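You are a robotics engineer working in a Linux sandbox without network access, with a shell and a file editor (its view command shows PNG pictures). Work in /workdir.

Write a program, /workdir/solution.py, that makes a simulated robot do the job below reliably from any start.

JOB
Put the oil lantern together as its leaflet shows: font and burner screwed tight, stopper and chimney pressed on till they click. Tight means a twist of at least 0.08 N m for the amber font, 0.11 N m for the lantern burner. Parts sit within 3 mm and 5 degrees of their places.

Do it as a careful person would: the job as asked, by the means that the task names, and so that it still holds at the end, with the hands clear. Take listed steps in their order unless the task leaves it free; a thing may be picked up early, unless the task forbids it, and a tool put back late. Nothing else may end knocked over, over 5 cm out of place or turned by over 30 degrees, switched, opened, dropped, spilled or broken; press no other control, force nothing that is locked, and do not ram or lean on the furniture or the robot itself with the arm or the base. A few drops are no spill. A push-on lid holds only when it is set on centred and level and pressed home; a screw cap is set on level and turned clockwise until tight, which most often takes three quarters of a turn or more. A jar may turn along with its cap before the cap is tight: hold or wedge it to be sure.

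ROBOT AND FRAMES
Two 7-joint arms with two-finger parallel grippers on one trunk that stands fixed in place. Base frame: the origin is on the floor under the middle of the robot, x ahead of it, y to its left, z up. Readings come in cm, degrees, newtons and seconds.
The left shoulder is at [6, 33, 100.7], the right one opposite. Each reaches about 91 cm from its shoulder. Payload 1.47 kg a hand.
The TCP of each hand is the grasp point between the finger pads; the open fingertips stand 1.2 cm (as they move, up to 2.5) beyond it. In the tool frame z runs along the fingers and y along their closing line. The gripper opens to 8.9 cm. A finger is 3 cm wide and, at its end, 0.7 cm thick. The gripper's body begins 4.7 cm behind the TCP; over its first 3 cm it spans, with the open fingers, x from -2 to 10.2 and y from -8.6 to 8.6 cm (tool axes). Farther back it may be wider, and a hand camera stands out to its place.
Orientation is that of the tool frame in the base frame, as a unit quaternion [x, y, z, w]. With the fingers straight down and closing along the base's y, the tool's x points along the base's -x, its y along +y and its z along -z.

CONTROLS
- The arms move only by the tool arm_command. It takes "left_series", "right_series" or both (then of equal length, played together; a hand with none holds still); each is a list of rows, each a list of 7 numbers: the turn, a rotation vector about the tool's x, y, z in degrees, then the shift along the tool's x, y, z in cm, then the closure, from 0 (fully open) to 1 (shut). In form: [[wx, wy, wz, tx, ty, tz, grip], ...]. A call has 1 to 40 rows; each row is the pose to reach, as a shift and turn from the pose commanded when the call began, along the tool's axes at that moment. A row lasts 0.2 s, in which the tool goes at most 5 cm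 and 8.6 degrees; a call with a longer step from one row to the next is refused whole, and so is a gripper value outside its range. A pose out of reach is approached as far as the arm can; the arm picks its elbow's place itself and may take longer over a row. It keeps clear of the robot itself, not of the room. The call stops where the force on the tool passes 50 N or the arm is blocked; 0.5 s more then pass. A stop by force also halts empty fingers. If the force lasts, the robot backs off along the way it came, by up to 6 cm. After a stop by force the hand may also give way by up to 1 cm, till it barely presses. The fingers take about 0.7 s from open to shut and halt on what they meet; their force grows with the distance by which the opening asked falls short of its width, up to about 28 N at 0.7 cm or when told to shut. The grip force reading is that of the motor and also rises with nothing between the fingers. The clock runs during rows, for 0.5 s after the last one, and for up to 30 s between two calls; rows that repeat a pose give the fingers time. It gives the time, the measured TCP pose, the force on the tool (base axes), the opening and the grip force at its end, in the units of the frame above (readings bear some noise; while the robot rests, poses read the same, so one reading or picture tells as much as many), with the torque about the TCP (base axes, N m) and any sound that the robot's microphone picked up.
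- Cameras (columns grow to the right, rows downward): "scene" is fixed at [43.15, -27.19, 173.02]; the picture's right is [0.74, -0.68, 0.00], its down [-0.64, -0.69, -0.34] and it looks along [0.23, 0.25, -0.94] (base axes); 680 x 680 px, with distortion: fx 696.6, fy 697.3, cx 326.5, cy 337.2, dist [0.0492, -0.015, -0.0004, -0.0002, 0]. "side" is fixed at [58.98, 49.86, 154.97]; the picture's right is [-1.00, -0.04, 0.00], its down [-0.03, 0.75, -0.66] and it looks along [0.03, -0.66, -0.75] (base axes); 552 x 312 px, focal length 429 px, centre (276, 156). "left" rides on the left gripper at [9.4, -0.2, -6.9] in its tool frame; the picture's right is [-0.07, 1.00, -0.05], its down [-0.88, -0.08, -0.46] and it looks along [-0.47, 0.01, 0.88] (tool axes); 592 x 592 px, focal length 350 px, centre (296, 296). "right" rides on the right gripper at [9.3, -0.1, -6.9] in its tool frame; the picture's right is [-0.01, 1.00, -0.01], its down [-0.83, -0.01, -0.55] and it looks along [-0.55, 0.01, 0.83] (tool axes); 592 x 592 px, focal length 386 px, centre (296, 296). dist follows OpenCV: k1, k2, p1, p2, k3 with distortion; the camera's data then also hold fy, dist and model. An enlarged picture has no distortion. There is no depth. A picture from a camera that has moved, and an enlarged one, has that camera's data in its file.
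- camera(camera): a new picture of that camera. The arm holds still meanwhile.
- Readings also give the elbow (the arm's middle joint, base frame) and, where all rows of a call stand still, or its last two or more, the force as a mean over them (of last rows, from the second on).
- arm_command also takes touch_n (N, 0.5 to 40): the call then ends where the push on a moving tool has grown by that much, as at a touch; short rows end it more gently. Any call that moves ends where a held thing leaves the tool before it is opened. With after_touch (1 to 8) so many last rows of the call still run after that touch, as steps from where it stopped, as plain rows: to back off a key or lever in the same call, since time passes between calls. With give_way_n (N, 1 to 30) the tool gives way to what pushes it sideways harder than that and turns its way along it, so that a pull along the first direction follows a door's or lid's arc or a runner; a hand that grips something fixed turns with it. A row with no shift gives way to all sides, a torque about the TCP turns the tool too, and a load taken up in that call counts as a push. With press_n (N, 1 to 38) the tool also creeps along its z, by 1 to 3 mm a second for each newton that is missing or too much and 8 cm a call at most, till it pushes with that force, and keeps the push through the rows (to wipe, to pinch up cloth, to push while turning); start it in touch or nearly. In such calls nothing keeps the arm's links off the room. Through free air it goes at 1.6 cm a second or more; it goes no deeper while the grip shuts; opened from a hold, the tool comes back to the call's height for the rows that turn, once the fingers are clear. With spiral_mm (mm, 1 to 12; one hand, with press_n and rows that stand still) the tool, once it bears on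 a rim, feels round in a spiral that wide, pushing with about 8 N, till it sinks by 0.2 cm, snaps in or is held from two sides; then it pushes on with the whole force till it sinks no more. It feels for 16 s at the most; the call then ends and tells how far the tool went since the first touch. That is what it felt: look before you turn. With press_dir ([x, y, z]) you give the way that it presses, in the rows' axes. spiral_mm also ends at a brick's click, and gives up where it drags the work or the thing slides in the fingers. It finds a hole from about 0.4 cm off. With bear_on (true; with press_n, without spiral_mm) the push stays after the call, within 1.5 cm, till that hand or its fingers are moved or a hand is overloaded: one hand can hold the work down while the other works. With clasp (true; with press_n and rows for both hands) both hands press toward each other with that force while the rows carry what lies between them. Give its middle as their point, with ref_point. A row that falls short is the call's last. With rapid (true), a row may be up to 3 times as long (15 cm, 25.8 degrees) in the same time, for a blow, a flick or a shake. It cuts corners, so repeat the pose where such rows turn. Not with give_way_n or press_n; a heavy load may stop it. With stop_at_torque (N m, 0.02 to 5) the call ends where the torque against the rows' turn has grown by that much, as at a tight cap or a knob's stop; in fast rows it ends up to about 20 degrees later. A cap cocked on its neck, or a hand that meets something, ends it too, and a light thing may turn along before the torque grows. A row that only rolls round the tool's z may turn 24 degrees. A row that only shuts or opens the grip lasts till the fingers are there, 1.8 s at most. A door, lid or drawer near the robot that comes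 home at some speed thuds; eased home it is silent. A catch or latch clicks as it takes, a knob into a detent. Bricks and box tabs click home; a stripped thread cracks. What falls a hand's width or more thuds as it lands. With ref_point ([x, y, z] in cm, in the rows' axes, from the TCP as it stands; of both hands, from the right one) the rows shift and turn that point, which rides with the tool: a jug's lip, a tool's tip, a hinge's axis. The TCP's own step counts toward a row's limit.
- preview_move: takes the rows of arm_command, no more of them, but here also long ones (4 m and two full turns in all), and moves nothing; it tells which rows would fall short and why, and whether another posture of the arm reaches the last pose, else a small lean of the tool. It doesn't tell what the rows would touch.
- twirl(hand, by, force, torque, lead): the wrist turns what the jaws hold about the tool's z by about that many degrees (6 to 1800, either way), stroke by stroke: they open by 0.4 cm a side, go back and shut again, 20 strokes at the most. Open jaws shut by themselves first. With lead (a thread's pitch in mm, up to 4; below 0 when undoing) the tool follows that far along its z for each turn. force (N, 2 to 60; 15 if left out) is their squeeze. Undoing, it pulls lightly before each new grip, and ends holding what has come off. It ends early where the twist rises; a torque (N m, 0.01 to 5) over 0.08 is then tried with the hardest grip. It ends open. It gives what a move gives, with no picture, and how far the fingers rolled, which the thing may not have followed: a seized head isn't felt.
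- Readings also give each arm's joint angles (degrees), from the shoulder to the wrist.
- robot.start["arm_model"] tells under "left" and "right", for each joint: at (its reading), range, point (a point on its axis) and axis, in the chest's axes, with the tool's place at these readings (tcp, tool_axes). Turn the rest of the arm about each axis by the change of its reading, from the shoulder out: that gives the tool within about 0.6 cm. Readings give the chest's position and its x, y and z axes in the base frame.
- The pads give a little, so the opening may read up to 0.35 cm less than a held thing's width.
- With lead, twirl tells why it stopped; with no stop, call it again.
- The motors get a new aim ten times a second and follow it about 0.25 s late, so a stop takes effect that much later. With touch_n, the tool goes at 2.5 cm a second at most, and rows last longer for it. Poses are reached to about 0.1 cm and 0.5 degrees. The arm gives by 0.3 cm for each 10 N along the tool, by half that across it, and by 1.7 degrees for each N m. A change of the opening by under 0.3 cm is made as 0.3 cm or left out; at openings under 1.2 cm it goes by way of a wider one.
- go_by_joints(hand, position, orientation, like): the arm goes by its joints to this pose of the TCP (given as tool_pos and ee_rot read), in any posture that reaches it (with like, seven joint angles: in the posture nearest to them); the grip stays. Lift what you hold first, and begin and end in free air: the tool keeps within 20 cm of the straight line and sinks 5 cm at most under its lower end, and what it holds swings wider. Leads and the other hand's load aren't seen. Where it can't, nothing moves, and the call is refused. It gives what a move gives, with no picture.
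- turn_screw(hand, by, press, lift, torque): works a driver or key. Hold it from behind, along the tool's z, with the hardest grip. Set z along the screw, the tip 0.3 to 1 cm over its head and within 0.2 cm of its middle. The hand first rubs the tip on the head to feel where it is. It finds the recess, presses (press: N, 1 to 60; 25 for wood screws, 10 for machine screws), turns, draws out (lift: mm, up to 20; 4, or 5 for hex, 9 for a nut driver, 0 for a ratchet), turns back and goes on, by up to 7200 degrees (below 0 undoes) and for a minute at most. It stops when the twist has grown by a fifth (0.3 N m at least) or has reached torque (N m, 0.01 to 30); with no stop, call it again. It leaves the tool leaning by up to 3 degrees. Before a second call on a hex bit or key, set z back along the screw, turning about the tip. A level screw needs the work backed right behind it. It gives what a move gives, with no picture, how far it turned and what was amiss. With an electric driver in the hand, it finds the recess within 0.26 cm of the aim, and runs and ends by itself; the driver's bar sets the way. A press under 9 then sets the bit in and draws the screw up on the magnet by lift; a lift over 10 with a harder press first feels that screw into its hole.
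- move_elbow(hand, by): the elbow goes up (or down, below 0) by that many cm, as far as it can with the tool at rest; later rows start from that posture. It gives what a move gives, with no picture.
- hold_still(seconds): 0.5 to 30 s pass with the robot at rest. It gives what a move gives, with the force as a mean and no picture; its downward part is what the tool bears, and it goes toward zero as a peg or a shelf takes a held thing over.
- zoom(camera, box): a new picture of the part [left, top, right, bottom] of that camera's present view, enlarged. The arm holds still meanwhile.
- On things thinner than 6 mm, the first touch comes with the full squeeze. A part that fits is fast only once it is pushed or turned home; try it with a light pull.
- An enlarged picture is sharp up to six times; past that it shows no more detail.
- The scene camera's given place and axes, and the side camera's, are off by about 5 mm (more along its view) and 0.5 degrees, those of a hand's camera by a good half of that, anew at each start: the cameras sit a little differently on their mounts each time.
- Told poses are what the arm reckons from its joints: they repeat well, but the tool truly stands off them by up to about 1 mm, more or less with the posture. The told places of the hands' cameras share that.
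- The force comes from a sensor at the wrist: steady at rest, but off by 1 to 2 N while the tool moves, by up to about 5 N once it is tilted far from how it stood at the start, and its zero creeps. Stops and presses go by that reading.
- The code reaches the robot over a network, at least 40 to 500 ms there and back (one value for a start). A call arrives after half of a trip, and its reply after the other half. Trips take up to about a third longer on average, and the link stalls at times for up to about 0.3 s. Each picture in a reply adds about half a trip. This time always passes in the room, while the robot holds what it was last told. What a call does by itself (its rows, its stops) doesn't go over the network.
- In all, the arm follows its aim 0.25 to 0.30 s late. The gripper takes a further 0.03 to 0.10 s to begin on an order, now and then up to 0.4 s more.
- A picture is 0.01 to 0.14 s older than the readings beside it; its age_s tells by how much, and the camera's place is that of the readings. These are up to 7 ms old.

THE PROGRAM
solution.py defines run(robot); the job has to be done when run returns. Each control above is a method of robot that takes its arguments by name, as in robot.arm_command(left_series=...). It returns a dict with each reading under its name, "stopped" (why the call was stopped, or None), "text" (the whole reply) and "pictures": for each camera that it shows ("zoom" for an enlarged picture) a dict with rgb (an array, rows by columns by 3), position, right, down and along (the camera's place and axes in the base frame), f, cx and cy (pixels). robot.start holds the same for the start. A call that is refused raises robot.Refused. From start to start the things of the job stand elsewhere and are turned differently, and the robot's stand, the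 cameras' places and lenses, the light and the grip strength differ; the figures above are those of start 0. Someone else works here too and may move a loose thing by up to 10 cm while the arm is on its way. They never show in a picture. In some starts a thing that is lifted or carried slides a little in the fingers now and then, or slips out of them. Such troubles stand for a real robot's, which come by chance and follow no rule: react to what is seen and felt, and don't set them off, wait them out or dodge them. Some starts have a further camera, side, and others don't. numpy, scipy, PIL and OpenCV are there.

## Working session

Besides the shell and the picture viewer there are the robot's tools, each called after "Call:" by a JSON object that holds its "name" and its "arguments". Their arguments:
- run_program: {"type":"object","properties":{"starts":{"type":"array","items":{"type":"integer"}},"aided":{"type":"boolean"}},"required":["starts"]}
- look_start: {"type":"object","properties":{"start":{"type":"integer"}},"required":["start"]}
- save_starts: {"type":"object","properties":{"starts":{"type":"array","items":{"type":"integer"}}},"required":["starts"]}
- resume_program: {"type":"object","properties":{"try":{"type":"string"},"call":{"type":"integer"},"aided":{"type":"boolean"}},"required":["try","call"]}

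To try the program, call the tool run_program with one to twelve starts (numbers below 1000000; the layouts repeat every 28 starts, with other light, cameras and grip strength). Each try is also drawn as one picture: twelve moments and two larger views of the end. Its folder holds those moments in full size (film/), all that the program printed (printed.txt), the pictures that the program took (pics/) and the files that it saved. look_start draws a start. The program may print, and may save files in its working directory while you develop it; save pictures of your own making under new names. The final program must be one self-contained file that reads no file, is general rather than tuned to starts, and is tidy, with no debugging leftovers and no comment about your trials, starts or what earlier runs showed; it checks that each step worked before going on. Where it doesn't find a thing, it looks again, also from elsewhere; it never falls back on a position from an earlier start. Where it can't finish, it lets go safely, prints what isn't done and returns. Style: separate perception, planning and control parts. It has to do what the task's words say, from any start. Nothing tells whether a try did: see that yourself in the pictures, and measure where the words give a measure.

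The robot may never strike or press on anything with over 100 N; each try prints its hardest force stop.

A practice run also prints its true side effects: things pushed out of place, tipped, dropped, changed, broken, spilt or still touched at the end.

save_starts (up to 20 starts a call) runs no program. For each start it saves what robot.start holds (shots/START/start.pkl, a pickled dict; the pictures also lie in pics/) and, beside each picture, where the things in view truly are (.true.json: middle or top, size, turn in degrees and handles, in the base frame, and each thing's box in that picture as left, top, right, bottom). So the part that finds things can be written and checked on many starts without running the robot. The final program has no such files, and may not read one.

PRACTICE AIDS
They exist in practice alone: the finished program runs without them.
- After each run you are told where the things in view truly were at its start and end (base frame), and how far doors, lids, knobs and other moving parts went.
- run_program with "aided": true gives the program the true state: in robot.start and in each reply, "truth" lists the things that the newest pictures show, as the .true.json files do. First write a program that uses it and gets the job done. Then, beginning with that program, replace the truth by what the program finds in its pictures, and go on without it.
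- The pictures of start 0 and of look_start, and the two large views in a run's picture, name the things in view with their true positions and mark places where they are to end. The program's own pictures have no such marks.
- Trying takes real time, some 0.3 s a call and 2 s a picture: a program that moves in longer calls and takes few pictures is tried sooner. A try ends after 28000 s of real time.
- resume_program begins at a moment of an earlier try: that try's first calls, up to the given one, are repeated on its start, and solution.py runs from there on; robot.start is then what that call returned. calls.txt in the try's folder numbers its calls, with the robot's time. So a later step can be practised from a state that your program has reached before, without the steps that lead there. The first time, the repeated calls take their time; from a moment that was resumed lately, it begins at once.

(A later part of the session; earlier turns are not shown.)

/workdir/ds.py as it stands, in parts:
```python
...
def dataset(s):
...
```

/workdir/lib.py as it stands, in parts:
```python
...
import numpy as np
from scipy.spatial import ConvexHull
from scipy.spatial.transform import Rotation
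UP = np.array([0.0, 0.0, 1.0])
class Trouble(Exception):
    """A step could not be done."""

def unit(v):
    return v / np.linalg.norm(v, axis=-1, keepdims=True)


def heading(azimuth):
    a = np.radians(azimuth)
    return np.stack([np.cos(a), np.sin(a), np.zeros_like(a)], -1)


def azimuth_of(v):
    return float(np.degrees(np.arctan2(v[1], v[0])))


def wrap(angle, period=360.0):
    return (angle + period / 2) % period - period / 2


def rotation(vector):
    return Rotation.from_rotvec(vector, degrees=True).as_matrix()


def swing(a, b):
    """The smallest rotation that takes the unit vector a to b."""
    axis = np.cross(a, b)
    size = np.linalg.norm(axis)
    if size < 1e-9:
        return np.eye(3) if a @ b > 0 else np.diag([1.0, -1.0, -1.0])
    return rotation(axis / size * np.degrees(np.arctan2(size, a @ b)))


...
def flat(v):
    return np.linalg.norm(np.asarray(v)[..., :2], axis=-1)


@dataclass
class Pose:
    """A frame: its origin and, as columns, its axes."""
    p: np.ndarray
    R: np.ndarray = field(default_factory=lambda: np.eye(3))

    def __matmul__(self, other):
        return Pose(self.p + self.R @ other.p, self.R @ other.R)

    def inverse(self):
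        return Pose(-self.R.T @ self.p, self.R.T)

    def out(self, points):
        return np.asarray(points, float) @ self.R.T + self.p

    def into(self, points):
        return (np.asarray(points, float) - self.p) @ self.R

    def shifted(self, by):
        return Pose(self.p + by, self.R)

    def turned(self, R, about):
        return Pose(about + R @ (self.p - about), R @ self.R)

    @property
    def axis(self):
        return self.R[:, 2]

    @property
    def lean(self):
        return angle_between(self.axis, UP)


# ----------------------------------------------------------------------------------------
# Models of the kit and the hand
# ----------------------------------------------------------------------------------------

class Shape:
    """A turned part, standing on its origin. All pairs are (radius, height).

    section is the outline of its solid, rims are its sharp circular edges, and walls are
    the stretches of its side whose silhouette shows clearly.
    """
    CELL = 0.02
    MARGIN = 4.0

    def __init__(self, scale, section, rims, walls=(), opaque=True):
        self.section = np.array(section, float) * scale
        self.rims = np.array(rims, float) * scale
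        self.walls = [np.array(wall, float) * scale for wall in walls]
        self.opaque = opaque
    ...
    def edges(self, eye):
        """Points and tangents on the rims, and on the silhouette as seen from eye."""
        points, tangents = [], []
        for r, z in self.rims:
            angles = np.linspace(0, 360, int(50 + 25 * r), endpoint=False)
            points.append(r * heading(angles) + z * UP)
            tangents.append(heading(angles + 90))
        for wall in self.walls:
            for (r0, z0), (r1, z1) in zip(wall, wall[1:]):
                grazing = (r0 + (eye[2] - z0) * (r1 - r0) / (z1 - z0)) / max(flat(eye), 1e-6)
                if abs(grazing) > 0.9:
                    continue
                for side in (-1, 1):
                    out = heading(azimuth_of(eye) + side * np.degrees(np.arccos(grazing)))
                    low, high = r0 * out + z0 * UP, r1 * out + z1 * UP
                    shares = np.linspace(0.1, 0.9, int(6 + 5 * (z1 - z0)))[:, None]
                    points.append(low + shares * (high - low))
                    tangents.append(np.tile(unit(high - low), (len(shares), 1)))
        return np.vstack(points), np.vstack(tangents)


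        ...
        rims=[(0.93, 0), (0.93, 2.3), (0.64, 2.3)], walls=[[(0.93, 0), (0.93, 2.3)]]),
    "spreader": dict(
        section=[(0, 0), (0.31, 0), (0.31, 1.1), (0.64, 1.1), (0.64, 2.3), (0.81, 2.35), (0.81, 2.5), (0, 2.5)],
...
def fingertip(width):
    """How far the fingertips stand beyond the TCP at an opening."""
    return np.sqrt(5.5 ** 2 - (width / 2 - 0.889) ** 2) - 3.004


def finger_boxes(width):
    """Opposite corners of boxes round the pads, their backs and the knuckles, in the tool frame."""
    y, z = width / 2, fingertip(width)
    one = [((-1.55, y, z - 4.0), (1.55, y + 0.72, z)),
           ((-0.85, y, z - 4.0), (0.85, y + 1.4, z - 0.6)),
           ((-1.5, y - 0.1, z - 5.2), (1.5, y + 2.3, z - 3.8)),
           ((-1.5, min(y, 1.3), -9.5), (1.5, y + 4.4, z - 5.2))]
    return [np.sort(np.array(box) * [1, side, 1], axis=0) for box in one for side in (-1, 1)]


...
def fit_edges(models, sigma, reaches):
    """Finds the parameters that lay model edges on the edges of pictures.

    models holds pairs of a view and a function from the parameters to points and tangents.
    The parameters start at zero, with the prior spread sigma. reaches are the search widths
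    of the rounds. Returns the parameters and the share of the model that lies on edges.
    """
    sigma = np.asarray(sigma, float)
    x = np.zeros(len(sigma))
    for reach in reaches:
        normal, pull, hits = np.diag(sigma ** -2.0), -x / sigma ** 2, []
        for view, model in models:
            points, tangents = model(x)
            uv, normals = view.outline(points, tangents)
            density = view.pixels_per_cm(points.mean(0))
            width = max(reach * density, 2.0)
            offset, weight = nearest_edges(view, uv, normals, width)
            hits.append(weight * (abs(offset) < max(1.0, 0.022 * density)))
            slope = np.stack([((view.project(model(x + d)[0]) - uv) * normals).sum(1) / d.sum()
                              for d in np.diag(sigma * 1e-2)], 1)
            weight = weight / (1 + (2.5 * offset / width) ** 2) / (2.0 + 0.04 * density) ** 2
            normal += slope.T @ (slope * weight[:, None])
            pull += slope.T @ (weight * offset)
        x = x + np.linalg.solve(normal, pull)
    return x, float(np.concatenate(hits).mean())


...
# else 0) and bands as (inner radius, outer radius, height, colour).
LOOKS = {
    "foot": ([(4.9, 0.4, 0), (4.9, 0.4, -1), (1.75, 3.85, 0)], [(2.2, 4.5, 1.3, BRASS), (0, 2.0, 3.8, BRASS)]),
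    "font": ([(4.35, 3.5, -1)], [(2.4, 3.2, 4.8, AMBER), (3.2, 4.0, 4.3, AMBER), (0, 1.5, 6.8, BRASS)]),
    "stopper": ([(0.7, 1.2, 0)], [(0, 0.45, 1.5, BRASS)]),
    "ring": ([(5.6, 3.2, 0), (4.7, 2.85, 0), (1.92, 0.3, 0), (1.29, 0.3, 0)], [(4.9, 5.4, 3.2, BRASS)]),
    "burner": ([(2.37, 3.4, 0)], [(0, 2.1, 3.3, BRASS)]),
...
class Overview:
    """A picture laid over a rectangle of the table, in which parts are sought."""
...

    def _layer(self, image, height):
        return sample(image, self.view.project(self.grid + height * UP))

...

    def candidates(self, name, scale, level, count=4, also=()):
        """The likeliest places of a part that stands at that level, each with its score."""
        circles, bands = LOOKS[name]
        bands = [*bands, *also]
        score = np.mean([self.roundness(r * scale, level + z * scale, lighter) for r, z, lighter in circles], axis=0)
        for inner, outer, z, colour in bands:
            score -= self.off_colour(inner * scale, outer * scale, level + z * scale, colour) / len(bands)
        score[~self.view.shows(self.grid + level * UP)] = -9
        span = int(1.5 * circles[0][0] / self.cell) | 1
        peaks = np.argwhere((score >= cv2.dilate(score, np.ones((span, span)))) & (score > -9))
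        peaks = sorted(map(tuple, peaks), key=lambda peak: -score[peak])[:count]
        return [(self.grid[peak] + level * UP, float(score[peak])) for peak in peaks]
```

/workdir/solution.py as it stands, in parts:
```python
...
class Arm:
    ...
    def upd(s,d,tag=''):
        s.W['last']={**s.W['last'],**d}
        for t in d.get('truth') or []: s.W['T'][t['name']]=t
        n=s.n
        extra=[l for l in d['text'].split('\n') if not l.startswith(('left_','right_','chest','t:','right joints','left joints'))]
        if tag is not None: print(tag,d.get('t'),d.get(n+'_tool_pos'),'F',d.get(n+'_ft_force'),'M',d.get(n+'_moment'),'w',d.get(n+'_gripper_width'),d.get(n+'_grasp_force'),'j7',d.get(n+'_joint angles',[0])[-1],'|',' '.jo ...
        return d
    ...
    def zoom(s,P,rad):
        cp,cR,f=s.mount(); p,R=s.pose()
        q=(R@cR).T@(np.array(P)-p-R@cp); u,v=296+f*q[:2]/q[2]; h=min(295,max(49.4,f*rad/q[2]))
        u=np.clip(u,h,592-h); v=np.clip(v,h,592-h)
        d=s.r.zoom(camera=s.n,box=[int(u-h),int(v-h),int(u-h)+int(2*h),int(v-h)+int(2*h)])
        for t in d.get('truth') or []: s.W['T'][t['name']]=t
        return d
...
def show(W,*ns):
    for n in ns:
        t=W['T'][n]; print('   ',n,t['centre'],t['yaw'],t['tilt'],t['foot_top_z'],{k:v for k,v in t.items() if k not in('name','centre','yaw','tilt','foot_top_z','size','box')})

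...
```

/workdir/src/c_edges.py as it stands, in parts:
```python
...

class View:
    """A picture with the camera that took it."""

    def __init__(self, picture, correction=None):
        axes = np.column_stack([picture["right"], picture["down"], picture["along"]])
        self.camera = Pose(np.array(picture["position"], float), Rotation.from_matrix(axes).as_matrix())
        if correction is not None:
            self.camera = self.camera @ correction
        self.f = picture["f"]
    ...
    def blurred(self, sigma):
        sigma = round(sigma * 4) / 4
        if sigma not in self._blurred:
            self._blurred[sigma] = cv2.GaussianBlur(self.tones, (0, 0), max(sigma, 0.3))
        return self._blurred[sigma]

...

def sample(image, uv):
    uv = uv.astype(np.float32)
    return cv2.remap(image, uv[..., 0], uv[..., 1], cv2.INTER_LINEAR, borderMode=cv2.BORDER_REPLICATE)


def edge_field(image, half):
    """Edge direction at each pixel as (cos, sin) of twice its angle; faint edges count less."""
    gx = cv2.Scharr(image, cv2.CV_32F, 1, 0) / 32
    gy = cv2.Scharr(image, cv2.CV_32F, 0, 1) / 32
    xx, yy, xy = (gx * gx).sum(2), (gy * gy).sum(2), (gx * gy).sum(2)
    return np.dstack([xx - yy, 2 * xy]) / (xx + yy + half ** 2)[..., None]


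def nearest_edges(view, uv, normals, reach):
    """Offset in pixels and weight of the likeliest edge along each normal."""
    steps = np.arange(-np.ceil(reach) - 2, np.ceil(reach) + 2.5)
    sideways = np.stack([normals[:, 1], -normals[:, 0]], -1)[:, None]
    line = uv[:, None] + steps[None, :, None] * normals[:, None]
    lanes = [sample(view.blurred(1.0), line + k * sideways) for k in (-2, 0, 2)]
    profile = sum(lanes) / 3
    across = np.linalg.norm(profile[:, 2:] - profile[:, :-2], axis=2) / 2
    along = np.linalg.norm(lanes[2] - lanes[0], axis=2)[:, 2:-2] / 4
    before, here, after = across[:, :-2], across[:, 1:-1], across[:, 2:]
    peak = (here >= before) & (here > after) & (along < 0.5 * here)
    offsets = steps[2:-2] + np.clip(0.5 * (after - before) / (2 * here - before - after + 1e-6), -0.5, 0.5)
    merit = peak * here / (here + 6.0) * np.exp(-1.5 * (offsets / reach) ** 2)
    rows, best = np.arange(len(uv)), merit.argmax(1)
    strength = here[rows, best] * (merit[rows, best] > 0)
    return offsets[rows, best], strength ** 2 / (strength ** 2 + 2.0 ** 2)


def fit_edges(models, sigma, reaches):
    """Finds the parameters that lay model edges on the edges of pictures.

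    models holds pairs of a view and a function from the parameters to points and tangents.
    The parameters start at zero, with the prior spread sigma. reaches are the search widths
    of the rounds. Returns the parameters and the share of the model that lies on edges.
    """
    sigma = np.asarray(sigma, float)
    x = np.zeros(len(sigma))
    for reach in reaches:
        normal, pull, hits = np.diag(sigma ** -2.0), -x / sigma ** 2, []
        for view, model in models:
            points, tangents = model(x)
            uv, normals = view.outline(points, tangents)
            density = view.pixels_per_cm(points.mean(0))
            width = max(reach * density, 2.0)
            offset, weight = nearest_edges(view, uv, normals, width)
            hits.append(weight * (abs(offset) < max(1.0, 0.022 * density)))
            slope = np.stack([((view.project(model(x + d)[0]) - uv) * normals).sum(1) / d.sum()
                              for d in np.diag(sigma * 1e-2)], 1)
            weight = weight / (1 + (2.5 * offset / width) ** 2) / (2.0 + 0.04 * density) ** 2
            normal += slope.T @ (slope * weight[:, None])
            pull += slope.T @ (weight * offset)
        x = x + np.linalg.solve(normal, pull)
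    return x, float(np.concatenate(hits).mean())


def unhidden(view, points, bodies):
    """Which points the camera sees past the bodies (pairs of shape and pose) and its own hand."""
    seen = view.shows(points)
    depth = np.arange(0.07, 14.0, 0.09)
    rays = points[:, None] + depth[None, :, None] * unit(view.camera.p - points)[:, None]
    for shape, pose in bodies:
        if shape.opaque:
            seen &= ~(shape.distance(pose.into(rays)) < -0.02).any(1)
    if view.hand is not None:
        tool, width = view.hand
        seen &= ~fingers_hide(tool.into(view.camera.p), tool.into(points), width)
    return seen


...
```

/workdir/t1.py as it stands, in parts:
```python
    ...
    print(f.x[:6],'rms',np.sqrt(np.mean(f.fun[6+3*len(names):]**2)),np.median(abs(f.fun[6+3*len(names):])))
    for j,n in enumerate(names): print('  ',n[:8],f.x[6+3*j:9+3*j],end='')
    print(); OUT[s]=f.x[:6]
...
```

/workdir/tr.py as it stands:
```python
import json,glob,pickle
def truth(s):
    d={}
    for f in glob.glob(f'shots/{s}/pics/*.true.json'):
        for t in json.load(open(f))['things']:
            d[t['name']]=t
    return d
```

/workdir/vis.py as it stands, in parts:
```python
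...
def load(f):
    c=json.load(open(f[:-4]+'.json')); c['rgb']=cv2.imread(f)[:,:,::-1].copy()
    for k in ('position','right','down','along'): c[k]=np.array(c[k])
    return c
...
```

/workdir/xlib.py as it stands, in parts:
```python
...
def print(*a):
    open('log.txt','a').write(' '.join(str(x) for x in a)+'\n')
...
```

```bash
cd /workdir && cat > src/b_models.py <<'E'


# ----------------------------------------------------------------------------------------
# Models of the kit and the hand
# ----------------------------------------------------------------------------------------

class Shape:
    """A turned part, standing on its origin. All pairs are (radius, height).

    section is the outline of its solid, rims are its sharp circular edges, and walls are
    the stretches of its side whose silhouette shows clearly.
    """
    CELL = 0.02
    MARGIN = 1.5

    def __init__(self, scale, section, rims=(), walls=(), opaque=True):
        self.section = np.array(section, float) * scale
        self.rims = np.array(rims, float) * scale
        self.walls = [np.array(wall, float) * scale for wall in walls]
        self.opaque = opaque
        self.radius, self.height = self.section.max(0)
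        cells = np.array([self.height + 2 * self.MARGIN, self.radius + self.MARGIN]) / self.CELL
        solid = np.zeros(cells.astype(int), np.uint8)
        cv2.fillPoly(solid, [np.round((self.section + [0, self.MARGIN]) / self.CELL).astype(np.int32)], 1)
        self._core = cv2.distanceTransform(solid, cv2.DIST_L2, 5) > 2
        covered = np.maximum.accumulate(solid[::-1])[::-1]
        self._clearance = cv2.distanceTransform(1 - covered, cv2.DIST_L2, 5) * self.CELL

    def _cells(self, points):
        rows, columns = self._core.shape
        r = np.minimum(np.hypot(points[..., 0], points[..., 1]) / self.CELL + 0.5, columns - 1)
        z = np.clip((points[..., 2] + self.MARGIN) / self.CELL + 0.5, 0, rows - 1)
        return z.astype(int), r.astype(int)

    def contains(self, points):
        return self._core[self._cells(points)]

    def clearance(self, points):
        """Distance of points from the part and the space under it, capped near MARGIN."""
        return self._clearance[self._cells(points)]

    def skin(self):
        return np.vstack([r * heading(np.arange(0.0, 360, 15)) + z * UP for r, z in self.section])

    def edges(self, eye):
        """Points and tangents on the rims, and on the silhouette as seen from eye."""
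        points, tangents = [], []
        for r, z in self.rims:
            angles = np.linspace(0, 360, int(50 + 25 * r), endpoint=False)
            points.append(r * heading(angles) + z * UP)
            tangents.append(heading(angles + 90))
        for wall in self.walls:
            for (r0, z0), (r1, z1) in zip(wall, wall[1:]):
                grazing = (r0 + (eye[2] - z0) * (r1 - r0) / (z1 - z0)) / max(flat(eye), 1e-6)
                if abs(grazing) > 0.9:
                    continue
                for side in (-1, 1):
                    out = heading(azimuth_of(eye) + side * np.degrees(np.arccos(grazing)))
                    low, high = r0 * out + z0 * UP, r1 * out + z1 * UP
                    shares = np.linspace(0.1, 0.9, int(6 + 5 * (z1 - z0)))[:, None]
                    points.append(low + shares * (high - low))
                    tangents.append(np.tile(unit(high - low), (len(shares), 1)))
        return np.vstack(points), np.vstack(tangents)


KIT = {
    "foot": dict(
        section=[(0, 0), (4.91, 0), (4.91, 0.39), (4.72, 0.76), (2.2, 1.7), (1.15, 2.5), (1.15, 2.95), (1.74, 3.35),
                 (1.74, 3.83), (0.49, 3.83), (0.49, 4.4), (0.39, 4.59), (0, 4.59)],
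        rims=[(4.91, 0.39), (4.72, 0.76), (1.74, 3.83), (0.39, 4.59)]),
    "font": dict(
        section=[(0, 0), (1.9, 0), (1.9, 0.9), (3.6, 1.9), (4.35, 3.5), (3.8, 4.6), (2.4, 5.1), (1.64, 5.32),
                 (1.64, 6.73), (1.21, 6.73), (1.21, 7.07), (1.07, 7.07), (1.0, 6.98), (1.0, 5.97), (0, 5.97)],
        rims=[(1.64, 6.73), (1.07, 7.07), (1.0, 6.98), (1.64, 5.32)], walls=[[(1.64, 5.32), (1.64, 6.73)]]),
    "filler": dict(
        section=[(0.45, 0), (0.69, 0), (0.69, 1.0), (0.55, 1.0), (0.45, 0.9)],
        rims=[(0.69, 1.0), (0.55, 1.0), (0.45, 0.9)]),
    "stopper": dict(
        section=[(0, 0), (0.42, 0), (0.42, 0.54), (0.69, 0.54), (0.69, 1.45), (0.58, 1.555), (0, 1.555)],
        rims=[(0.69, 0.54), (0.69, 1.45), (0.58, 1.555)], walls=[[(0.7, 0.54), (0.7, 1.45)]]),
    "ring": dict(
        section=[(4.7, 2.6), (5.56, 2.6), (5.56, 3.73), (5.465, 3.73), (5.37, 3.62), (5.37, 2.85), (4.7, 2.85)],
        rims=[(5.565, 3.73), (5.465, 3.73), (5.37, 3.62), (5.37, 2.85), (4.7, 2.85), (5.56, 2.6), (1.92, 0.355),
              (1.28, 0.355)]),
    "hub": dict(section=[(1.28, 0), (1.92, 0), (1.92, 0.355), (1.28, 0.355)]),
    "burner": dict(
        section=[(0, 0), (0.95, 0), (0.95, 0.75), (1.38, 0.75), (1.42, 1.2), (1.95, 2.1), (2.355, 2.48),
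                 (2.355, 3.75), (2.205, 3.75), (2.06, 3.6), (2.06, 2.78), (0.56, 2.78), (0.56, 5.29), (0.43, 5.29),
                 (0.35, 5.21), (0.35, 4.0), (0, 4.0)],
        rims=[(2.355, 3.75), (2.205, 3.75), (2.06, 3.6), (0.56, 5.29), (0.43, 5.29), (0.35, 5.21), (2.355, 2.48),
              (2.06, 2.78)]),
    "knob": dict(section=[(0, 1.0), (2.3, 1.0), (2.3, 2.2), (0, 2.2)], opaque=False),
    "wick": dict(
        section=[(0.646, 0), (0.917, 0), (0.917, 2.3), (0.646, 2.3)],
        rims=[(0.917, 0), (0.917, 2.3), (0.646, 2.3)], walls=[[(0.917, 0), (0.917, 2.3)]]),
    "spreader": dict(
        section=[(0, 0), (0.31, 0), (0.31, 1.12), (0.625, 1.12), (0.625, 2.25), (0.82, 2.35), (0.82, 2.48), (0, 2.48)],
        rims=[(0.82, 2.48), (0.625, 1.12)], walls=[[(0.625, 1.12), (0.625, 2.25)]]),
    "chimney": dict(
        section=[(1.8, 0), (2.0, 0), (2.0, 1.35), (2.45, 2.7), (2.7, 3.9), (2.5, 5.0), (2.05, 6.5), (1.68, 8.2),
                 (1.585, 12.97), (1.377, 12.97), (1.48, 8.2), (2.5, 3.9), (1.8, 1.35)],
        rims=[(1.585, 12.97), (1.377, 12.97)], opaque=False),
    "shade": dict(
        section=[(4.9, 0), (5.2, 0), (5.2, 1.1), (5.9, 2.4), (5.2, 4.2), (4.2, 5.5), (2.9, 6.5), (2.65, 7.0),
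                 (2.65, 8.39), (2.366, 8.39), (2.366, 6.8), (4.9, 4.1), (5.5, 2.4), (4.9, 1.1)],
        rims=[(2.65, 8.39), (2.366, 8.39)]),
}
FILLER_ON_FONT = np.array([3.02, 0.0, 4.72])


@dataclass(frozen=True)
class Part:
    """How a part is held and where it goes."""
    width: float            # between the pads
    tips: tuple             # heights on it down to which the fingers may go, the best first
    room: float = 0.8       # by how much each finger opens beyond that
    across: tuple = (0.0,)  # where across the pads it may lie
    aside: float = 0.0      # how far from its axis it is held
    rest: float = 0.0       # how far over the table the holder keeps it
    host: str = ""          # what it goes on
    seat: float = 0.0       # its height on the host when it is home
    entry: float = 0.0      # how far above that it first meets the host
    short: float = 0.0      # how far above that it stops when merely set on
    torque: float = 0.0     # the twist in N m to screw it to
    clicks: bool = False


PARTS = {
    "foot": Part(3.48, (2.7,)),
    "font": Part(3.28, (5.5, 5.95), host="foot", seat=3.83, entry=0.76, short=0.47, torque=0.18),
    "stopper": Part(1.38, (0.78,), 0.55, (-0.6, 0.6), rest=0.555, host="filler", seat=0.46, entry=0.54, short=0.1,
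                    clicks=True),
    "ring": Part(1.08, (2.2,), 0.65, aside=5.01, host="font", seat=6.73, entry=0.34),
    "burner": Part(4.71, (2.75,), 0.55, rest=0.42, host="font", seat=6.33, entry=0.75, short=0.33, torque=0.22),
    "wick": Part(1.83, (1.25, 1.6), 0.45, (0.0, -0.7, 0.7), rest=1.09, host="burner", seat=2.78, entry=2.51),
    "spreader": Part(1.64, (1.4, 1.9), 0.45, (0.0, -0.7, 0.7), rest=0.41, host="burner", seat=4.17, entry=1.12),
    "chimney": Part(3.2, (10.6,), host="burner", seat=2.78, entry=0.97, short=0.1, clicks=True),
    "shade": Part(5.3, (7.0,), host="ring", seat=2.85, entry=0.88),
}

FULL_OPENING = 8.87


def fingertip(width):
    """How far the fingertips stand beyond the TCP at an opening."""
    return np.sqrt(5.5 ** 2 - (width / 2 - 0.889) ** 2) - 3.004


def finger_boxes(width):
    """Opposite corners of boxes round the pads, their backs and the knuckles, in the tool frame."""
    y, z = width / 2, fingertip(width)
    one = [((-1.5, y, z - 4.0), (1.5, y + 0.72, z)),
           ((-0.85, y, z - 4.0), (0.85, y + 1.4, z - 0.6)),
           ((-1.5, y - 0.1, z - 5.2), (1.5, y + 2.3, z - 3.8)),
           ((-1.5, y - 0.1, -9.5), (1.5, y + 4.4, z - 5.2))]
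    return [np.sort(np.array(box) * [1, side, 1], axis=0) for box in one for side in (-1, 1)]


def fingers_hide(eye, points, width):
    hidden = np.zeros(len(points), bool)
    for low, high in finger_boxes(width):
        a, b = (low - 0.03 - eye) / (points - eye + 1e-9), (high + 0.03 - eye) / (points - eye + 1e-9)
        enter, leave = np.minimum(a, b).max(1), np.maximum(a, b).min(1)
        hidden |= (enter < leave) & (enter < 1)
    return hidden


def hand_cloud(width):
    """Points on the outside of the fingers, the gripper's body and the camera, in the tool frame."""
    bulk = [((-2.5, -4.5, -9.0), (2.5, 4.5, -4.7)), ((-5.0, -5.5, -24.0), (5.0, 5.5, -7.0)),
            ((2.5, -1.8, -11.0), (8.0, 1.8, -5.5)), ((6.0, -3.2, -12.0), (13.0, 3.2, -4.2))]
    clouds = []
    for boxes, spacing in ((finger_boxes(width), 0.75), (np.array(bulk), 1.5)):
        for low, high in boxes:
            ticks = [np.linspace(a, b, int(np.ceil((b - a) / spacing)) + 1) for a, b in zip(low, high)]
            points = np.stack(np.meshgrid(*ticks), -1).reshape(-1, 3)
            clouds.append(points[((points == low) | (points == high)).any(1)])
    return np.vstack(clouds)


class Bench:
    """What is known of the table: its height, the kit's scale and the pose of each part.

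    The font's x axis points to its filler, the ring's to the middle of a gap between spokes.
    """

    def __init__(self, scale, level):
        self.scale, self.level = scale, level
        self.shapes = {name: Shape(scale, **sizes) for name, sizes in KIT.items()}
        self.poses = {}
        self.lantern = ["foot"]
        self.holder = None
        self.border = None

    def pose(self, name):
        if name == "filler":
            return self.poses["font"] @ Pose(FILLER_ON_FONT * self.scale)
        return self.poses[name]

    def seat(self, name):
        return self.pose(PARTS[name].host).p + PARTS[name].seat * self.scale * UP

    def bodies(self, without=()):
        """Pairs of shape and pose. The burner's knob may stand out to either side of the holder."""
        names = [name for name in self.poses if name not in without]
        bodies = [(self.shapes[name], self.poses[name]) for name in names]
        if "font" in names:
            bodies.append((self.shapes["filler"], self.pose("filler")))
        if "ring" in names:
            bodies.append((self.shapes["hub"], self.poses["ring"]))
        if "burner" in names and "burner" not in self.lantern and self.holder is not None:
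            bodies += [(self.shapes["knob"], self.poses["burner"].shifted(side * self.holder.R[:, 1]))
                       for side in (-1, 1)]
        return bodies

    def move_lantern(self, motion):
        for name in self.lantern:
            self.poses[name] = motion @ self.poses[name]

    def note_layout(self):
        """Notes the holder, and the area between the parts, which is sure to be table top."""
        first, last = self.poses["stopper"].p, self.poses["spreader"].p
        self.holder = Pose((first + last) / 2, rotation(azimuth_of(last - first) * UP))
        self.border = ConvexHull(np.vstack([pose.out(shape.skin()) for shape, pose in self.bodies()])[:, :2]).equations
E
python3 - <<'E'
s=open('/workdir/src/c_edges.py').read()
a=s.index('class View'); b=s.index('def sample')
s=s[:a]+'''@dataclass
class Camera:
    """A pinhole camera. hand holds the pose and the opening of the gripper that it rides on."""
    pose: Pose
    f: float
    centre: np.ndarray
    size: np.ndarray
    hand: tuple = None

    def project(self, points):
        q = self.pose.into(points)
        return self.centre + self.f * q[..., :2] / np.maximum(q[..., 2:], 0.1)

    def shows(self, points, margin=4):
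        uv = self.project(points)
        return np.all((uv >= margin) & (uv <= self.size - 1 - margin), axis=-1)

    def pixels_per_cm(self, point):
        return self.f / max(self.pose.into(point)[2], 1.0)

    def outline(self, points, tangents):
        """Pixels and unit normals of points on edges."""
        uv = self.project(points)
        along = unit(self.project(points + 0.01 * tangents) - uv + 1e-12)
        return uv, np.stack([-along[..., 1], along[..., 0]], -1)

    def sees(self, points, bodies):
        """Which points show past the bodies (pairs of shape and pose) and the camera's own hand."""
        seen = self.shows(points)
        depth = np.arange(0.26, 5.5, 0.04) ** 2
        rays = points[:, None] + depth[None, :, None] * unit(self.pose.p - points)[:, None]
        spread = np.linalg.norm(points - points.mean(0), axis=1).max()
        for shape, pose in bodies:
            if shape.opaque and flat(pose.into(rays.mean(0))).min() < shape.radius + spread:
                seen &= ~shape.contains(pose.into(rays)).any(1)
        if self.hand is not None:
            tool, width = self.hand
            seen &= ~fingers_hide(tool.into(self.pose.p), tool.into(points), width)
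        return seen

    def visible_edges(self, shape, pose, others=()):
        points, tangents = shape.edges(pose.into(self.pose.p))
        seen = self.sees(pose.out(points), [(shape, pose), *others])
        return points[seen], tangents[seen]


class View(Camera):
    """A picture with the camera that took it, whose told pose is put right by correction."""

    def __init__(self, picture, correction, hand=None):
        axes = np.column_stack([picture["right"], picture["down"], picture["along"]])
        self.told = Pose(np.array(picture["position"], float), Rotation.from_matrix(axes).as_matrix())
        self.rgb = np.asarray(picture["rgb"])
        super().__init__(self.told @ correction, picture["f"], np.array([picture["cx"], picture["cy"]]) - 0.5,
                         np.array(self.rgb.shape[1::-1]), hand)
        if picture.get("dist") is not None:
            ideal = np.array([[self.f, 0, self.centre[0]], [0, self.f, self.centre[1]], [0, 0, 1]])
            lens = ideal + np.diag([0, picture.get("fy", self.f) - self.f, 0])
            self.rgb = cv2.undistort(self.rgb, lens, np.array(picture["dist"], float), None, ideal)
        self.tones = np.sqrt(self.rgb.astype(np.float32) * 255 + 500)
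        self.smooth = cv2.GaussianBlur(self.tones, (0, 0), 1.0)


'''+s[b:]
s=s.replace('view.blurred(1.0)','view.smooth')
a=s.index('def unhidden')
s=s[:a]+'''def likely_poses(view, shape, guesses, span, others, count=4):
    """The guesses, shifted level by up to span, whose edges agree best with the picture."""
    step = max(0.045, span / 26)
    middle = guesses[len(guesses) // 2].out(shape.rims[:, 1].mean() * UP)
    blur = max(1.0, 0.5 * step * view.pixels_per_cm(middle))
    directions = edge_field(cv2.GaussianBlur(view.tones, (0, 0), blur), 3.0 / blur)
    ticks = np.arange(-round(span / step), round(span / step) + 1) * step
    shifts = np.stack(np.meshgrid(ticks, ticks, 0.0), -1).reshape(-1, 3)
    found = []
    for guess in guesses:
        points, tangents = view.visible_edges(shape, guess, others)
        if len(points) < FEWEST_EDGES:
            continue
        keep = slice(None, None, max(1, len(points) // 160))
        points, tangents = guess.out(points[keep]), tangents[keep] @ guess.R.T
        _, n = view.outline(points, tangents)
        wanted = np.stack([n[:, 0] ** 2 - n[:, 1] ** 2, 2 * n[:, 0] * n[:, 1]], -1)
        seen = sample(directions, view.project(points[None] + shifts[:, None]), cv2.BORDER_CONSTANT)
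        score = (seen * wanted).sum((1, 2)) / (len(points) + FEWEST_EDGES)
        grid = score.reshape(len(ticks), -1)
        peaks = np.flatnonzero(grid >= cv2.dilate(grid, np.ones((5, 5))))
        found += [(score[k], guess.shifted(shifts[k])) for k in peaks[np.argsort(-score[peaks])][:count]]
    found.sort(key=lambda item: -item[0])
    return [pose for score, pose in found[:count] if score > 0.7 * found[0][0]]


def refine_pose(view, shape, start, rise, lean, others):
    """Lays a part's edges on the picture; rise and lean are the spreads allowed in height and tilt."""
    points, tangents = view.visible_edges(shape, start, others)
    if len(points) < FEWEST_EDGES:
        return start, 0.0
    pivot = start.out(points[:, 2].mean() * UP)

    def placed(x):
        return start.turned(rotation(start.R[:, :2] @ x[3:]), pivot).shifted(x[:3])

    def model(x):
        pose = placed(x)
        return pose.out(points), tangents @ pose.R.T
    x, share = fit_edges(view, model, np.array([0.5, 0.5, rise, lean, lean]))
    return placed(x), share


def fit_pose(view, shape, guesses, span, rise=0.07, lean=0.01, others=()):
    """The pose of a part near one of the guesses, and the share of its edges that the picture confirms."""
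    fits = [refine_pose(view, shape, start, rise, lean, others)
            for start in likely_poses(view, shape, guesses, span, others)]
    return max(fits, key=lambda fit: fit[1], default=(guesses[0], 0.0))
'''
a=s.index('def fit_edges'); b=s.index('def likely_poses')
s=s[:a]+'''def fit_edges(view, model, sigma):
    """Finds the parameters that lay a model's edges on those of the picture.

    model maps the parameters to points and tangents; they start at zero, with the prior
    spread sigma. Returns them and the share of the model that lies on edges.
    """
    x = np.zeros(len(sigma))
    for reach in (0.12, 0.1, 0.07, 0.05, 0.04, 0.03, 0.03):
        points, tangents = model(x)
        uv, normals = view.outline(points, tangents)
        density = view.pixels_per_cm(points.mean(0))
        width = max(reach * density, 2.0)
        offset, weight = nearest_edges(view, uv, normals, width)
        share = float(np.mean(weight * (abs(offset) < max(1.0, 0.022 * density))))
        slope = np.stack([((view.project(model(x + d)[0]) - uv) * normals).sum(1) / d.sum()
                          for d in np.diag(sigma * 1e-2)], 1)
        weight = weight / (1 + (2.5 * offset / width) ** 2) / (2.0 + 0.04 * density) ** 2
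        x = x + np.linalg.solve(np.diag(sigma ** -2.0) + slope.T @ (slope * weight[:, None]),
                                slope.T @ (weight * offset) - x / sigma ** 2)
    return x, share


'''+s[b:]
s=s.replace('''def sample(image, uv):''','''def sample(image, uv, border=cv2.BORDER_REPLICATE):''').replace('borderMode=cv2.BORDER_REPLICATE','borderMode=border')
s=s.replace('''@dataclass
class Camera''','''FEWEST_EDGES = 25
SURE_SHARE = 0.5


@dataclass
class Camera''')
open('/workdir/src/c_edges.py','w').write(s)
E
./build; cat > t4.py <<'E'
from ds import *
import time
CAL=pickle.load(open('cal1.pkl','rb')); ims=[]; prof=[]
for s in CAL:
    M,_=dataset(s); c,k,zt=CAL[s]; B=Bench(k,zt)
    for m in M[3:]:
        if m['name']!='font': continue
        v=View(m['pic'],c,(m['tool'],m['w'])); t=time.time()
        pose,sh=fit_pose(v,B.shapes['font'],[Pose(np.r_[m['true'].p[:2],zt])],1.); t1=time.time()
        f,sh2=fit_pose(v,B.shapes['filler'],[Pose(pose.p+rotation(a*UP)@FILLER_ON_FONT*k) for a in range(0,360,6)],.18,.3,others=[(B.shapes['font'],pose)])
        print(s,round(sh,2),round(sh2,2),round(azimuth_of(f.p-pose.p)-m['yaw'],1),(flat(f.p-pose.p)/k).round(3),((f.p-pose.p)[2]/k).round(3),round(t1-t,2),round(time.time()-t1,2))
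        r=np.arange(.3,.8,.01); P=f.out(k*(r[:,None,None]*heading(np.arange(0,360,5.))+UP)); g=np.linalg.norm(np.diff(sample(v.smooth,v.project(P)),axis=0),axis=2).mean(1); prof.append(g)
print(dict(zip((r+.005).round(3).tolist(),np.mean(prof,0).round().astype(int).tolist())))
E
python3 t4.py
```

```text
0 0.78 0.41 -0.4 3.061 4.676 0.08 0.19
0 0.91 0.42 1.3 2.959 4.611 0.06 0.19
0 0.93 0.4 -0.5 3.065 4.664 0.06 0.18
0 0.91 0.46 -0.8 3.057 4.656 0.06 0.19
2 0.83 0.44 0.2 3.037 4.613 0.06 0.19
2 0.83 0.42 0.0 3.041 4.598 0.06 0.2
2 0.87 0.42 -0.1 3.037 4.638 0.06 0.18
2 0.85 0.43 0.0 3.035 4.62 0.06 0.19
5 0.83 0.37 0.5 3.058 4.648 0.07 0.2
5 0.98 0.67 0.7 3.122 4.656 0.09 0.18
5 0.97 0.53 1.4 3.037 4.631 0.06 0.18
5 0.9 0.54 -0.7 3.083 4.641 0.06 0.18
11 0.81 0.4 0.2 3.054 4.628 0.08 0.19
11 0.88 0.5 0.4 3.089 4.662 0.05 0.19
11 0.89 0.44 0.4 3.047 4.651 0.06 0.18
11 0.87 0.47 0.0 3.081 4.627 0.05 0.2
{0.305: 4, 0.315: 4, 0.325: 3, 0.335: 4, 0.345: 4, 0.355: 4, 0.365: 4, 0.375: 4, 0.385: 4, 0.395: 5, 0.405: 6, 0.415: 7, 0.425: 7, 0.435: 7, 0.445: 5, 0.455: 4, 0.465: 3, 0.475: 3, 0.485: 4, 0.495: 7, 0.505: 9, 0.515: 10, 0.525: 9, 0.535: 7, 0.545: 5, 0.555: 3, 0.565: 1, 0.575: 1, 0.585: 1, 0.595: 0, 0.605: 0, 0.615: 0, 0.625: 0, 0.635: 1, 0.645: 1, 0.655: 2, 0.665: 3, 0.675: 6, 0.685: 9, 0.695: 11, 0.705: 11, 0.715: 10, 0.725: 8, 0.735: 6, 0.745: 5, 0.755: 5, 0.765: 4, 0.775: 4, 0.785: 4}
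```

```bash
cd /workdir && sed -i 's/section=\[(0.45, 0), (0.69, 0), (0.69, 1.0), (0.55, 1.0), (0.45, 0.9)\]/section=[(0.41, 0), (0.705, 0), (0.705, 1.0), (0.515, 1.0), (0.41, 0.9)]/; s/rims=\[(0.69, 1.0), (0.55, 1.0), (0.45, 0.9)\]/rims=[(0.705, 1.0), (0.515, 1.0), (0.41, 0.9)]/' src/b_models.py && ./build && python3 - <<'E'
s=open('t4.py').read()
s=s.replace("        r=np.arange(.3","""        P,Tn=v.visible_edges(B.shapes['filler'],f,[(B.shapes['font'],pose)]); j=(flat(P)/k<.6)*1+(flat(P)/k<.45); u=unit(P*[1,1,0])
        x,sh3=fit_edges(v,lambda x:(f.out(P+u*x[2+j][:,None]+(j==2)[:,None]*UP*x[5])+[x[0],x[1],0],Tn),np.ones(6)*.1); print('     ',x[2:],round(sh3,2))
        r=np.arange(.3""").replace(",round(t1-t,2),round(time.time()-t1,2))",",end='')")
open('t4.py','w').write(s[:s.index('print(dict')])
E
python3 t4.py
```

```text
0 0.78 0.88 -0.2 3.049 4.738      [-0.006  0.002  0.014  0.004] 0.89
0 0.91 0.81 -0.2 3.056 4.773      [-0.005  0.004  0.012 -0.006] 0.81
0 0.93 0.8 -0.2 3.056 4.75      [-0.005  0.003  0.012 -0.004] 0.8
0 0.91 0.83 -0.2 3.053 4.772      [-0.005  0.004  0.012 -0.001] 0.85
2 0.83 0.86 0.3 3.043 4.714      [-0.011  0.002  0.012  0.004] 0.88
2 0.83 0.85 0.1 3.038 4.737      [-0.009  0.003  0.012  0.001] 0.84
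2 0.87 0.91 0.0 3.04 4.733      [-0.006  0.002  0.013  0.006] 0.93
2 0.85 0.81 0.4 3.04 4.742      [-0.01   0.002  0.012  0.003] 0.8
5 0.83 0.86 0.5 3.043 4.75      [-0.008  0.003  0.014 -0.001] 0.86
5 0.98 0.92 0.7 3.107 4.704      [-0.006  0.003  0.023 -0.025] 0.94
5 0.97 0.97 1.1 3.036 4.732      [-0.003 -0.     0.012 -0.006] 0.97
5 0.9 0.84 -0.4 3.073 4.711      [-0.006  0.002  0.023 -0.028] 0.91
11 0.81 0.85 0.1 3.047 4.724      [-0.01   0.002  0.012 -0.001] 0.84
11 0.88 0.8 0.1 3.049 4.748      [-0.007  0.003  0.012 -0.008] 0.81
11 0.89 0.92 0.1 3.047 4.752      [-0.005  0.001  0.013  0.006] 0.94
11 0.87 0.73 0.1 3.051 4.726      [-0.011  0.003  0.013  0.007] 0.74
```

```bash
cd /workdir && sed -i 's/section=\[(0.41, 0), (0.705, 0), (0.705, 1.0), (0.515, 1.0), (0.41, 0.9)\]/section=[(0.423, 0), (0.7, 0), (0.7, 1.0), (0.517, 1.0), (0.423, 0.9)]/; s/rims=\[(0.705, 1.0), (0.515, 1.0), (0.41, 0.9)\]/rims=[(0.7, 1.0), (0.517, 1.0), (0.423, 0.9)]/; s/np.array(\[3.02, 0.0, 4.72\])/np.array([3.047, 0.0, 4.74])/' src/b_models.py
cat > src/e_eyes.py <<'E'


def facing(pose, azimuth):
    """The pose turned about its own axis till its x axis points to that azimuth."""
    return Pose(pose.p, swing(UP, pose.axis) @ rotation(azimuth * UP))


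def find_gap(view, bench, ring):
    """The ring's pose with its x axis midway between two spokes."""
    ring = facing(ring, 0.0)
    spokes = np.linspace(2.3, 3.3, 12)[:, None, None] * heading(np.arange(360.0)) + 0.2 * UP
    band = sample(view.smooth, view.project(ring.out(spokes * bench.scale))).mean(0)
    contrast = np.linalg.norm(band - ndimage.median_filter(band, (25, 1), mode="wrap"), axis=1)
    contrast = np.sqrt(ndimage.uniform_filter1d(contrast, 7, mode="wrap").clip(0))
    return facing(ring, contrast.reshape(3, 120).sum(0).argmax() + 60.0)


def find_filler(view, bench, font):
    """The font's pose with its x axis to the filler, or None."""
    guesses = [facing(font, a) @ Pose(FILLER_ON_FONT * bench.scale) for a in range(0, 360, 6)]
    filler, share = fit_pose(view, bench.shapes["filler"], guesses, 0.18, 0.15, others=[(bench.shapes["font"], font)])
    return facing(font, azimuth_of(filler.p - font.p)) if share > SURE_SHARE else None


def solve_mount(sightings):
    """How a hand camera truly sits, the kit's scale and the ring's place, or None if the sightings disagree.

    Each sighting is the camera's told pose and the pose in its frame of a ring of scale 1.
    """
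    def errors(x):
        correction = Pose(x[:3], rotation(x[3:6]))
        rings = [told @ correction @ Pose(seen.p * x[6], seen.R) for told, seen in sightings]
        return np.concatenate([x[:3] / 0.3, x[3:6] / 0.5, x[10:] / 0.02,
                               *[(ring.p - x[7:10]) / 0.03 for ring in rings],
                               *[(ring.axis[:2] - x[10:]) / 0.002 for ring in rings]])
    told, seen = sightings[0]
    fit = least_squares(errors, np.r_[np.zeros(6), 1.0, told.out(seen.p), 0.0, 0.0])
    if abs(fit.fun).max() > 5:
        return None
    return Pose(fit.x[:3], rotation(fit.x[3:6])), fit.x[6], fit.x[7:10]


class Eye:
    """One camera. For a hand's camera, hand() gives the tool's pose and the opening."""

    def __init__(self, robot, name, hand=lambda: None):
        self.robot, self.name, self.hand = robot, name, hand
        self.correction = Pose(np.zeros(3))
        self.lens = View(robot.start["pictures"][name], self.correction)
        self.mount = hand()[0].inverse() @ self.lens.told if hand() else self.lens.told
        self.white = None

    def camera(self, hand):
        """The camera as it would stand with the hand in that state."""
        told = hand[0] @ self.mount if hand else self.mount
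        return Camera(told @ self.correction, self.lens.f, self.lens.centre, self.lens.size, hand)

    def whole(self):
        view = View(self.robot.camera(camera=self.name)["pictures"][self.name], self.correction, self.hand())
        if self.white is None:
            pixels = view.rgb.reshape(-1, 3)
            self.white = np.median(pixels[pixels.min(1) >= np.percentile(pixels.min(1), 95)], axis=0)
        return view

    def close_up(self, points, margin):
        """An enlarged picture of the points, with that much room round them."""
        camera = self.camera(self.hand())
        uv = camera.project(points).clip(0, camera.size)
        side = np.ptp(uv, axis=0).max() + 2 * margin * camera.pixels_per_cm(points.mean(0))
        side = int(np.clip(side, camera.size.min() / 6 + 1, camera.size.min()))
        corner = np.clip((uv.min(0) + uv.max(0) - side) / 2, 0, camera.size - side).astype(int)
        reply = self.robot.zoom(camera=self.name, box=[*corner.tolist(), *(corner + side).tolist()])
        return View(reply["pictures"]["zoom"], self.correction, self.hand())

    def picture_of(self, shape, pose, margin):
        return self.close_up(pose.out(shape.edges(UP)[0]), margin)

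    def spot_ring(self, low, high, levels):
        """Roughly where a ring of scale 1 stands, on a table at one of those levels."""
        overview = Overview(self.whole(), low, high, 0.2, self.white)
        found = [one for level in levels for one in overview.candidates("ring", 1.0, level, 1)]
        return max(found, key=lambda one: one[1])[0]

    def sight_ring(self, shape, place, span, depth):
        """The view and the pose of a ring near place, whose distance is known only to that share."""
        view = self.picture_of(shape, Pose(place), span + 0.3)
        guesses = [Pose(place + k * (place - view.pose.p)) for k in np.arange(-depth, depth + 1e-6, 0.01)]
        ring, share = fit_pose(view, shape, guesses, span, rise=2.0, lean=3.0)
        if share < SURE_SHARE:
            raise Lost("the shade ring is not to be seen")
        return view, refine_pose(view, shape, ring, 2.0, 3.0, ())[0]

    def align(self, bench):
        """Corrects this camera's place by the ring, whose place is known."""
        view, ring = self.sight_ring(bench.shapes["ring"], bench.poses["ring"].p, 3.0, 0.03)
        self.correction = self.correction.shifted((bench.poses["ring"].p - ring.p) @ view.told.R)

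    def confirm(self, bench, name, place, span=0.6):
        """The pose of a part that seems to stand at place, and the share of its edges that show."""
        shape = bench.shapes[name]
        view = self.close_up(place + shape.skin(), span + 0.3)
        pose, share = fit_pose(view, shape, [Pose(place)], span, rise=0.15)
        if name == "ring":
            pose = find_gap(view, bench, pose)
        if name == "font":
            pose = find_filler(view, bench, pose) or pose
        return pose, share

    def survey(self, bench, names, low, high):
        """Seeks loose parts in a rectangle of the table, notes their poses and returns those not found."""
        wide, near, missing = Overview(self.whole(), low, high, 0.2, self.white), None, list(names)
        for name in sorted(names, key=list(LOOKS).index):
            overview = wide
            if bench.shapes[name].radius < 1.5:
                centre = bench.holder if "burner" in bench.lantern else bench.poses.get("burner")
                if centre is None:
                    continue
                near = near or Overview(self.close_up(centre.p[None], 19), centre.p - 19, centre.p + 19, 0.07, self.white)
                overview = near
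            taken = [(shape, pose) for shape, pose in bench.bodies(without=missing) if shape is not bench.shapes["knob"]]
            places = [one for rest in {0.0, PARTS[name].rest}
                      for one in overview.candidates(name, bench.scale, bench.level + rest * bench.scale, 12)
                      if all(flat(one[0] - pose.p) > shape.radius for shape, pose in taken)]
            best = SURE_SHARE
            for place, _ in sorted(places, key=lambda one: -one[1])[:6]:
                pose, share = self.confirm(bench, name, place)
                if share > best:
                    bench.poses[name], best = pose, share
                if best > 0.7:
                    break
            if best > SURE_SHARE:
                missing.remove(name)
        return missing

    def locate(self, bench, name, span, held=(), lean=0.01, rise=0.07):
        """The exact pose of a part that stands within span of where it is thought to be."""
        shape, guess = bench.shapes[name], bench.pose(name)
        view = self.picture_of(shape, guess, span + (2.4 if name == "font" and not held else 0.3))
        others = [body for body in bench.bodies() if body[0] is not shape] + list(held)
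        pose, share = fit_pose(view, shape, [guess], span, rise, lean, others)
        if share < SURE_SHARE:
            raise Lost(f"the {name} is not where it was")
        if name == "ring" and name not in bench.lantern:
            return find_gap(view, bench, pose)
        if name == "font" and not held:
            return find_filler(view, bench, pose) or pose
        return pose

    def held(self, bench, name, grip):
        """The pose in the tool frame of a part that was held as in grip, but may have slid."""
        shape, tool = bench.shapes[name], self.hand()[0]
        guess = tool @ grip
        view = self.picture_of(shape, guess, 0.9)
        pose, share = fit_pose(view, shape, [guess], 0.3, lean=3.0)
        free, free_share = refine_pose(view, shape, pose, 1.0, 3.0, ())
        if share < 0.65 or abs(free.p[2] - guess.p[2]) > 0.15:
            pads = tool.out(fingertip(self.hand()[1]) * UP)
            guesses = [guess.turned(rotation(pitch * tool.R[:, 1]), pads).shifted(-slide * UP)
                       for pitch in range(-15, 16, 5) for slide in np.arange(-0.4, 1.7, 0.2)]
            slid, slid_share = fit_pose(view, shape, guesses, 0.4, rise=1.0, lean=5.0)
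            if max(free_share, slid_share) > share + 0.03:
                pose, share = (free, free_share) if free_share > slid_share else (slid, slid_share)
        if share < SURE_SHARE:
            raise Trouble(f"the {name} can't be made out in the hand")
        return tool.inverse() @ pose
E
python3 - <<'E'
s=open('/workdir/src/d_search.py').read()
a=s.index('    def __init__'); b=s.index('    def _layer')
s=s[:a]+'''    def __init__(self, view, low, high, cell, white):
        self.view, self.cell, self.white = view, cell, white
        x, y = np.meshgrid(np.arange(low[0], high[0], cell), np.arange(low[1], high[1], cell))
        self.grid = np.dstack([x, y, np.zeros_like(x)])

'''+s[b:]
import re
a=s.index('LOOKS = {'); b=s.index('}\n',a)
L={l.split('"')[1]:l for l in s[a:b].split('\n')[1:-1]}
s=s[:a]+'LOOKS = {\n'+''.join(L[n]+'\n' for n in 'ring shade font foot chimney burner wick spreader stopper'.split())+s[b:]
s=s.replace(", count=4, also=()",", count").replace("        bands = [*bands, *also]\n","")
open('/workdir/src/d_search.py','w').write(s)
s=open('/workdir/src/a_head.py').read()
s=s.replace("from scipy.spatial import ConvexHull","from scipy import ndimage\nfrom scipy.optimize import least_squares\nfrom scipy.spatial import ConvexHull")
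s=s.replace('''def unit(v)''','''class Lost(Trouble):
    """A part is not where it should be."""


class Slipped(Lost):
    """A part is no longer in the hand."""


def unit(v)''')
s=s.replace('''def swing(a, b)''','''def turn_of(R):
    return Rotation.from_matrix(R).as_rotvec(degrees=True)


def swing(a, b)''')
open('/workdir/src/a_head.py','w').write(s)
E
cat > src/f_plan.py <<'E'


# ----------------------------------------------------------------------------------------
# Planning
# ----------------------------------------------------------------------------------------

def hand_axes(azimuth, tilt):
    """Fingers down with the camera toward azimuth, the fingers leaning that way by tilt."""
    return rotation(azimuth * UP) @ rotation([0, -tilt, 0]) @ np.diag([1.0, -1.0, -1.0])


def grips(name, scale):
    """Ways to hold an upright part: a cost and the part's pose in the tool frame, the cheapest first."""
    part, ways = PARTS[name], []
    sides = (-1, 1) if part.aside else (0,)
    for tilt, tips, across, side in itertools.product(range(0, 56, 5), part.tips, part.across, sides):
        if part.aside:
            x, higher = 0.0, -np.sin(np.radians(tilt))
        else:
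            x = min(across, -tilt / 30) if across <= 0 else across
            x = max(x, -0.8)
            higher = (1.35 + x) * np.sin(np.radians(tilt))
        if abs(higher) < 0.46:
            axes = hand_axes(0, tilt)
            edge = [x, side * part.aside * scale, fingertip(part.width * scale)]
            cost = tilt + 12 * part.tips.index(tips) + 4 * part.across.index(across)
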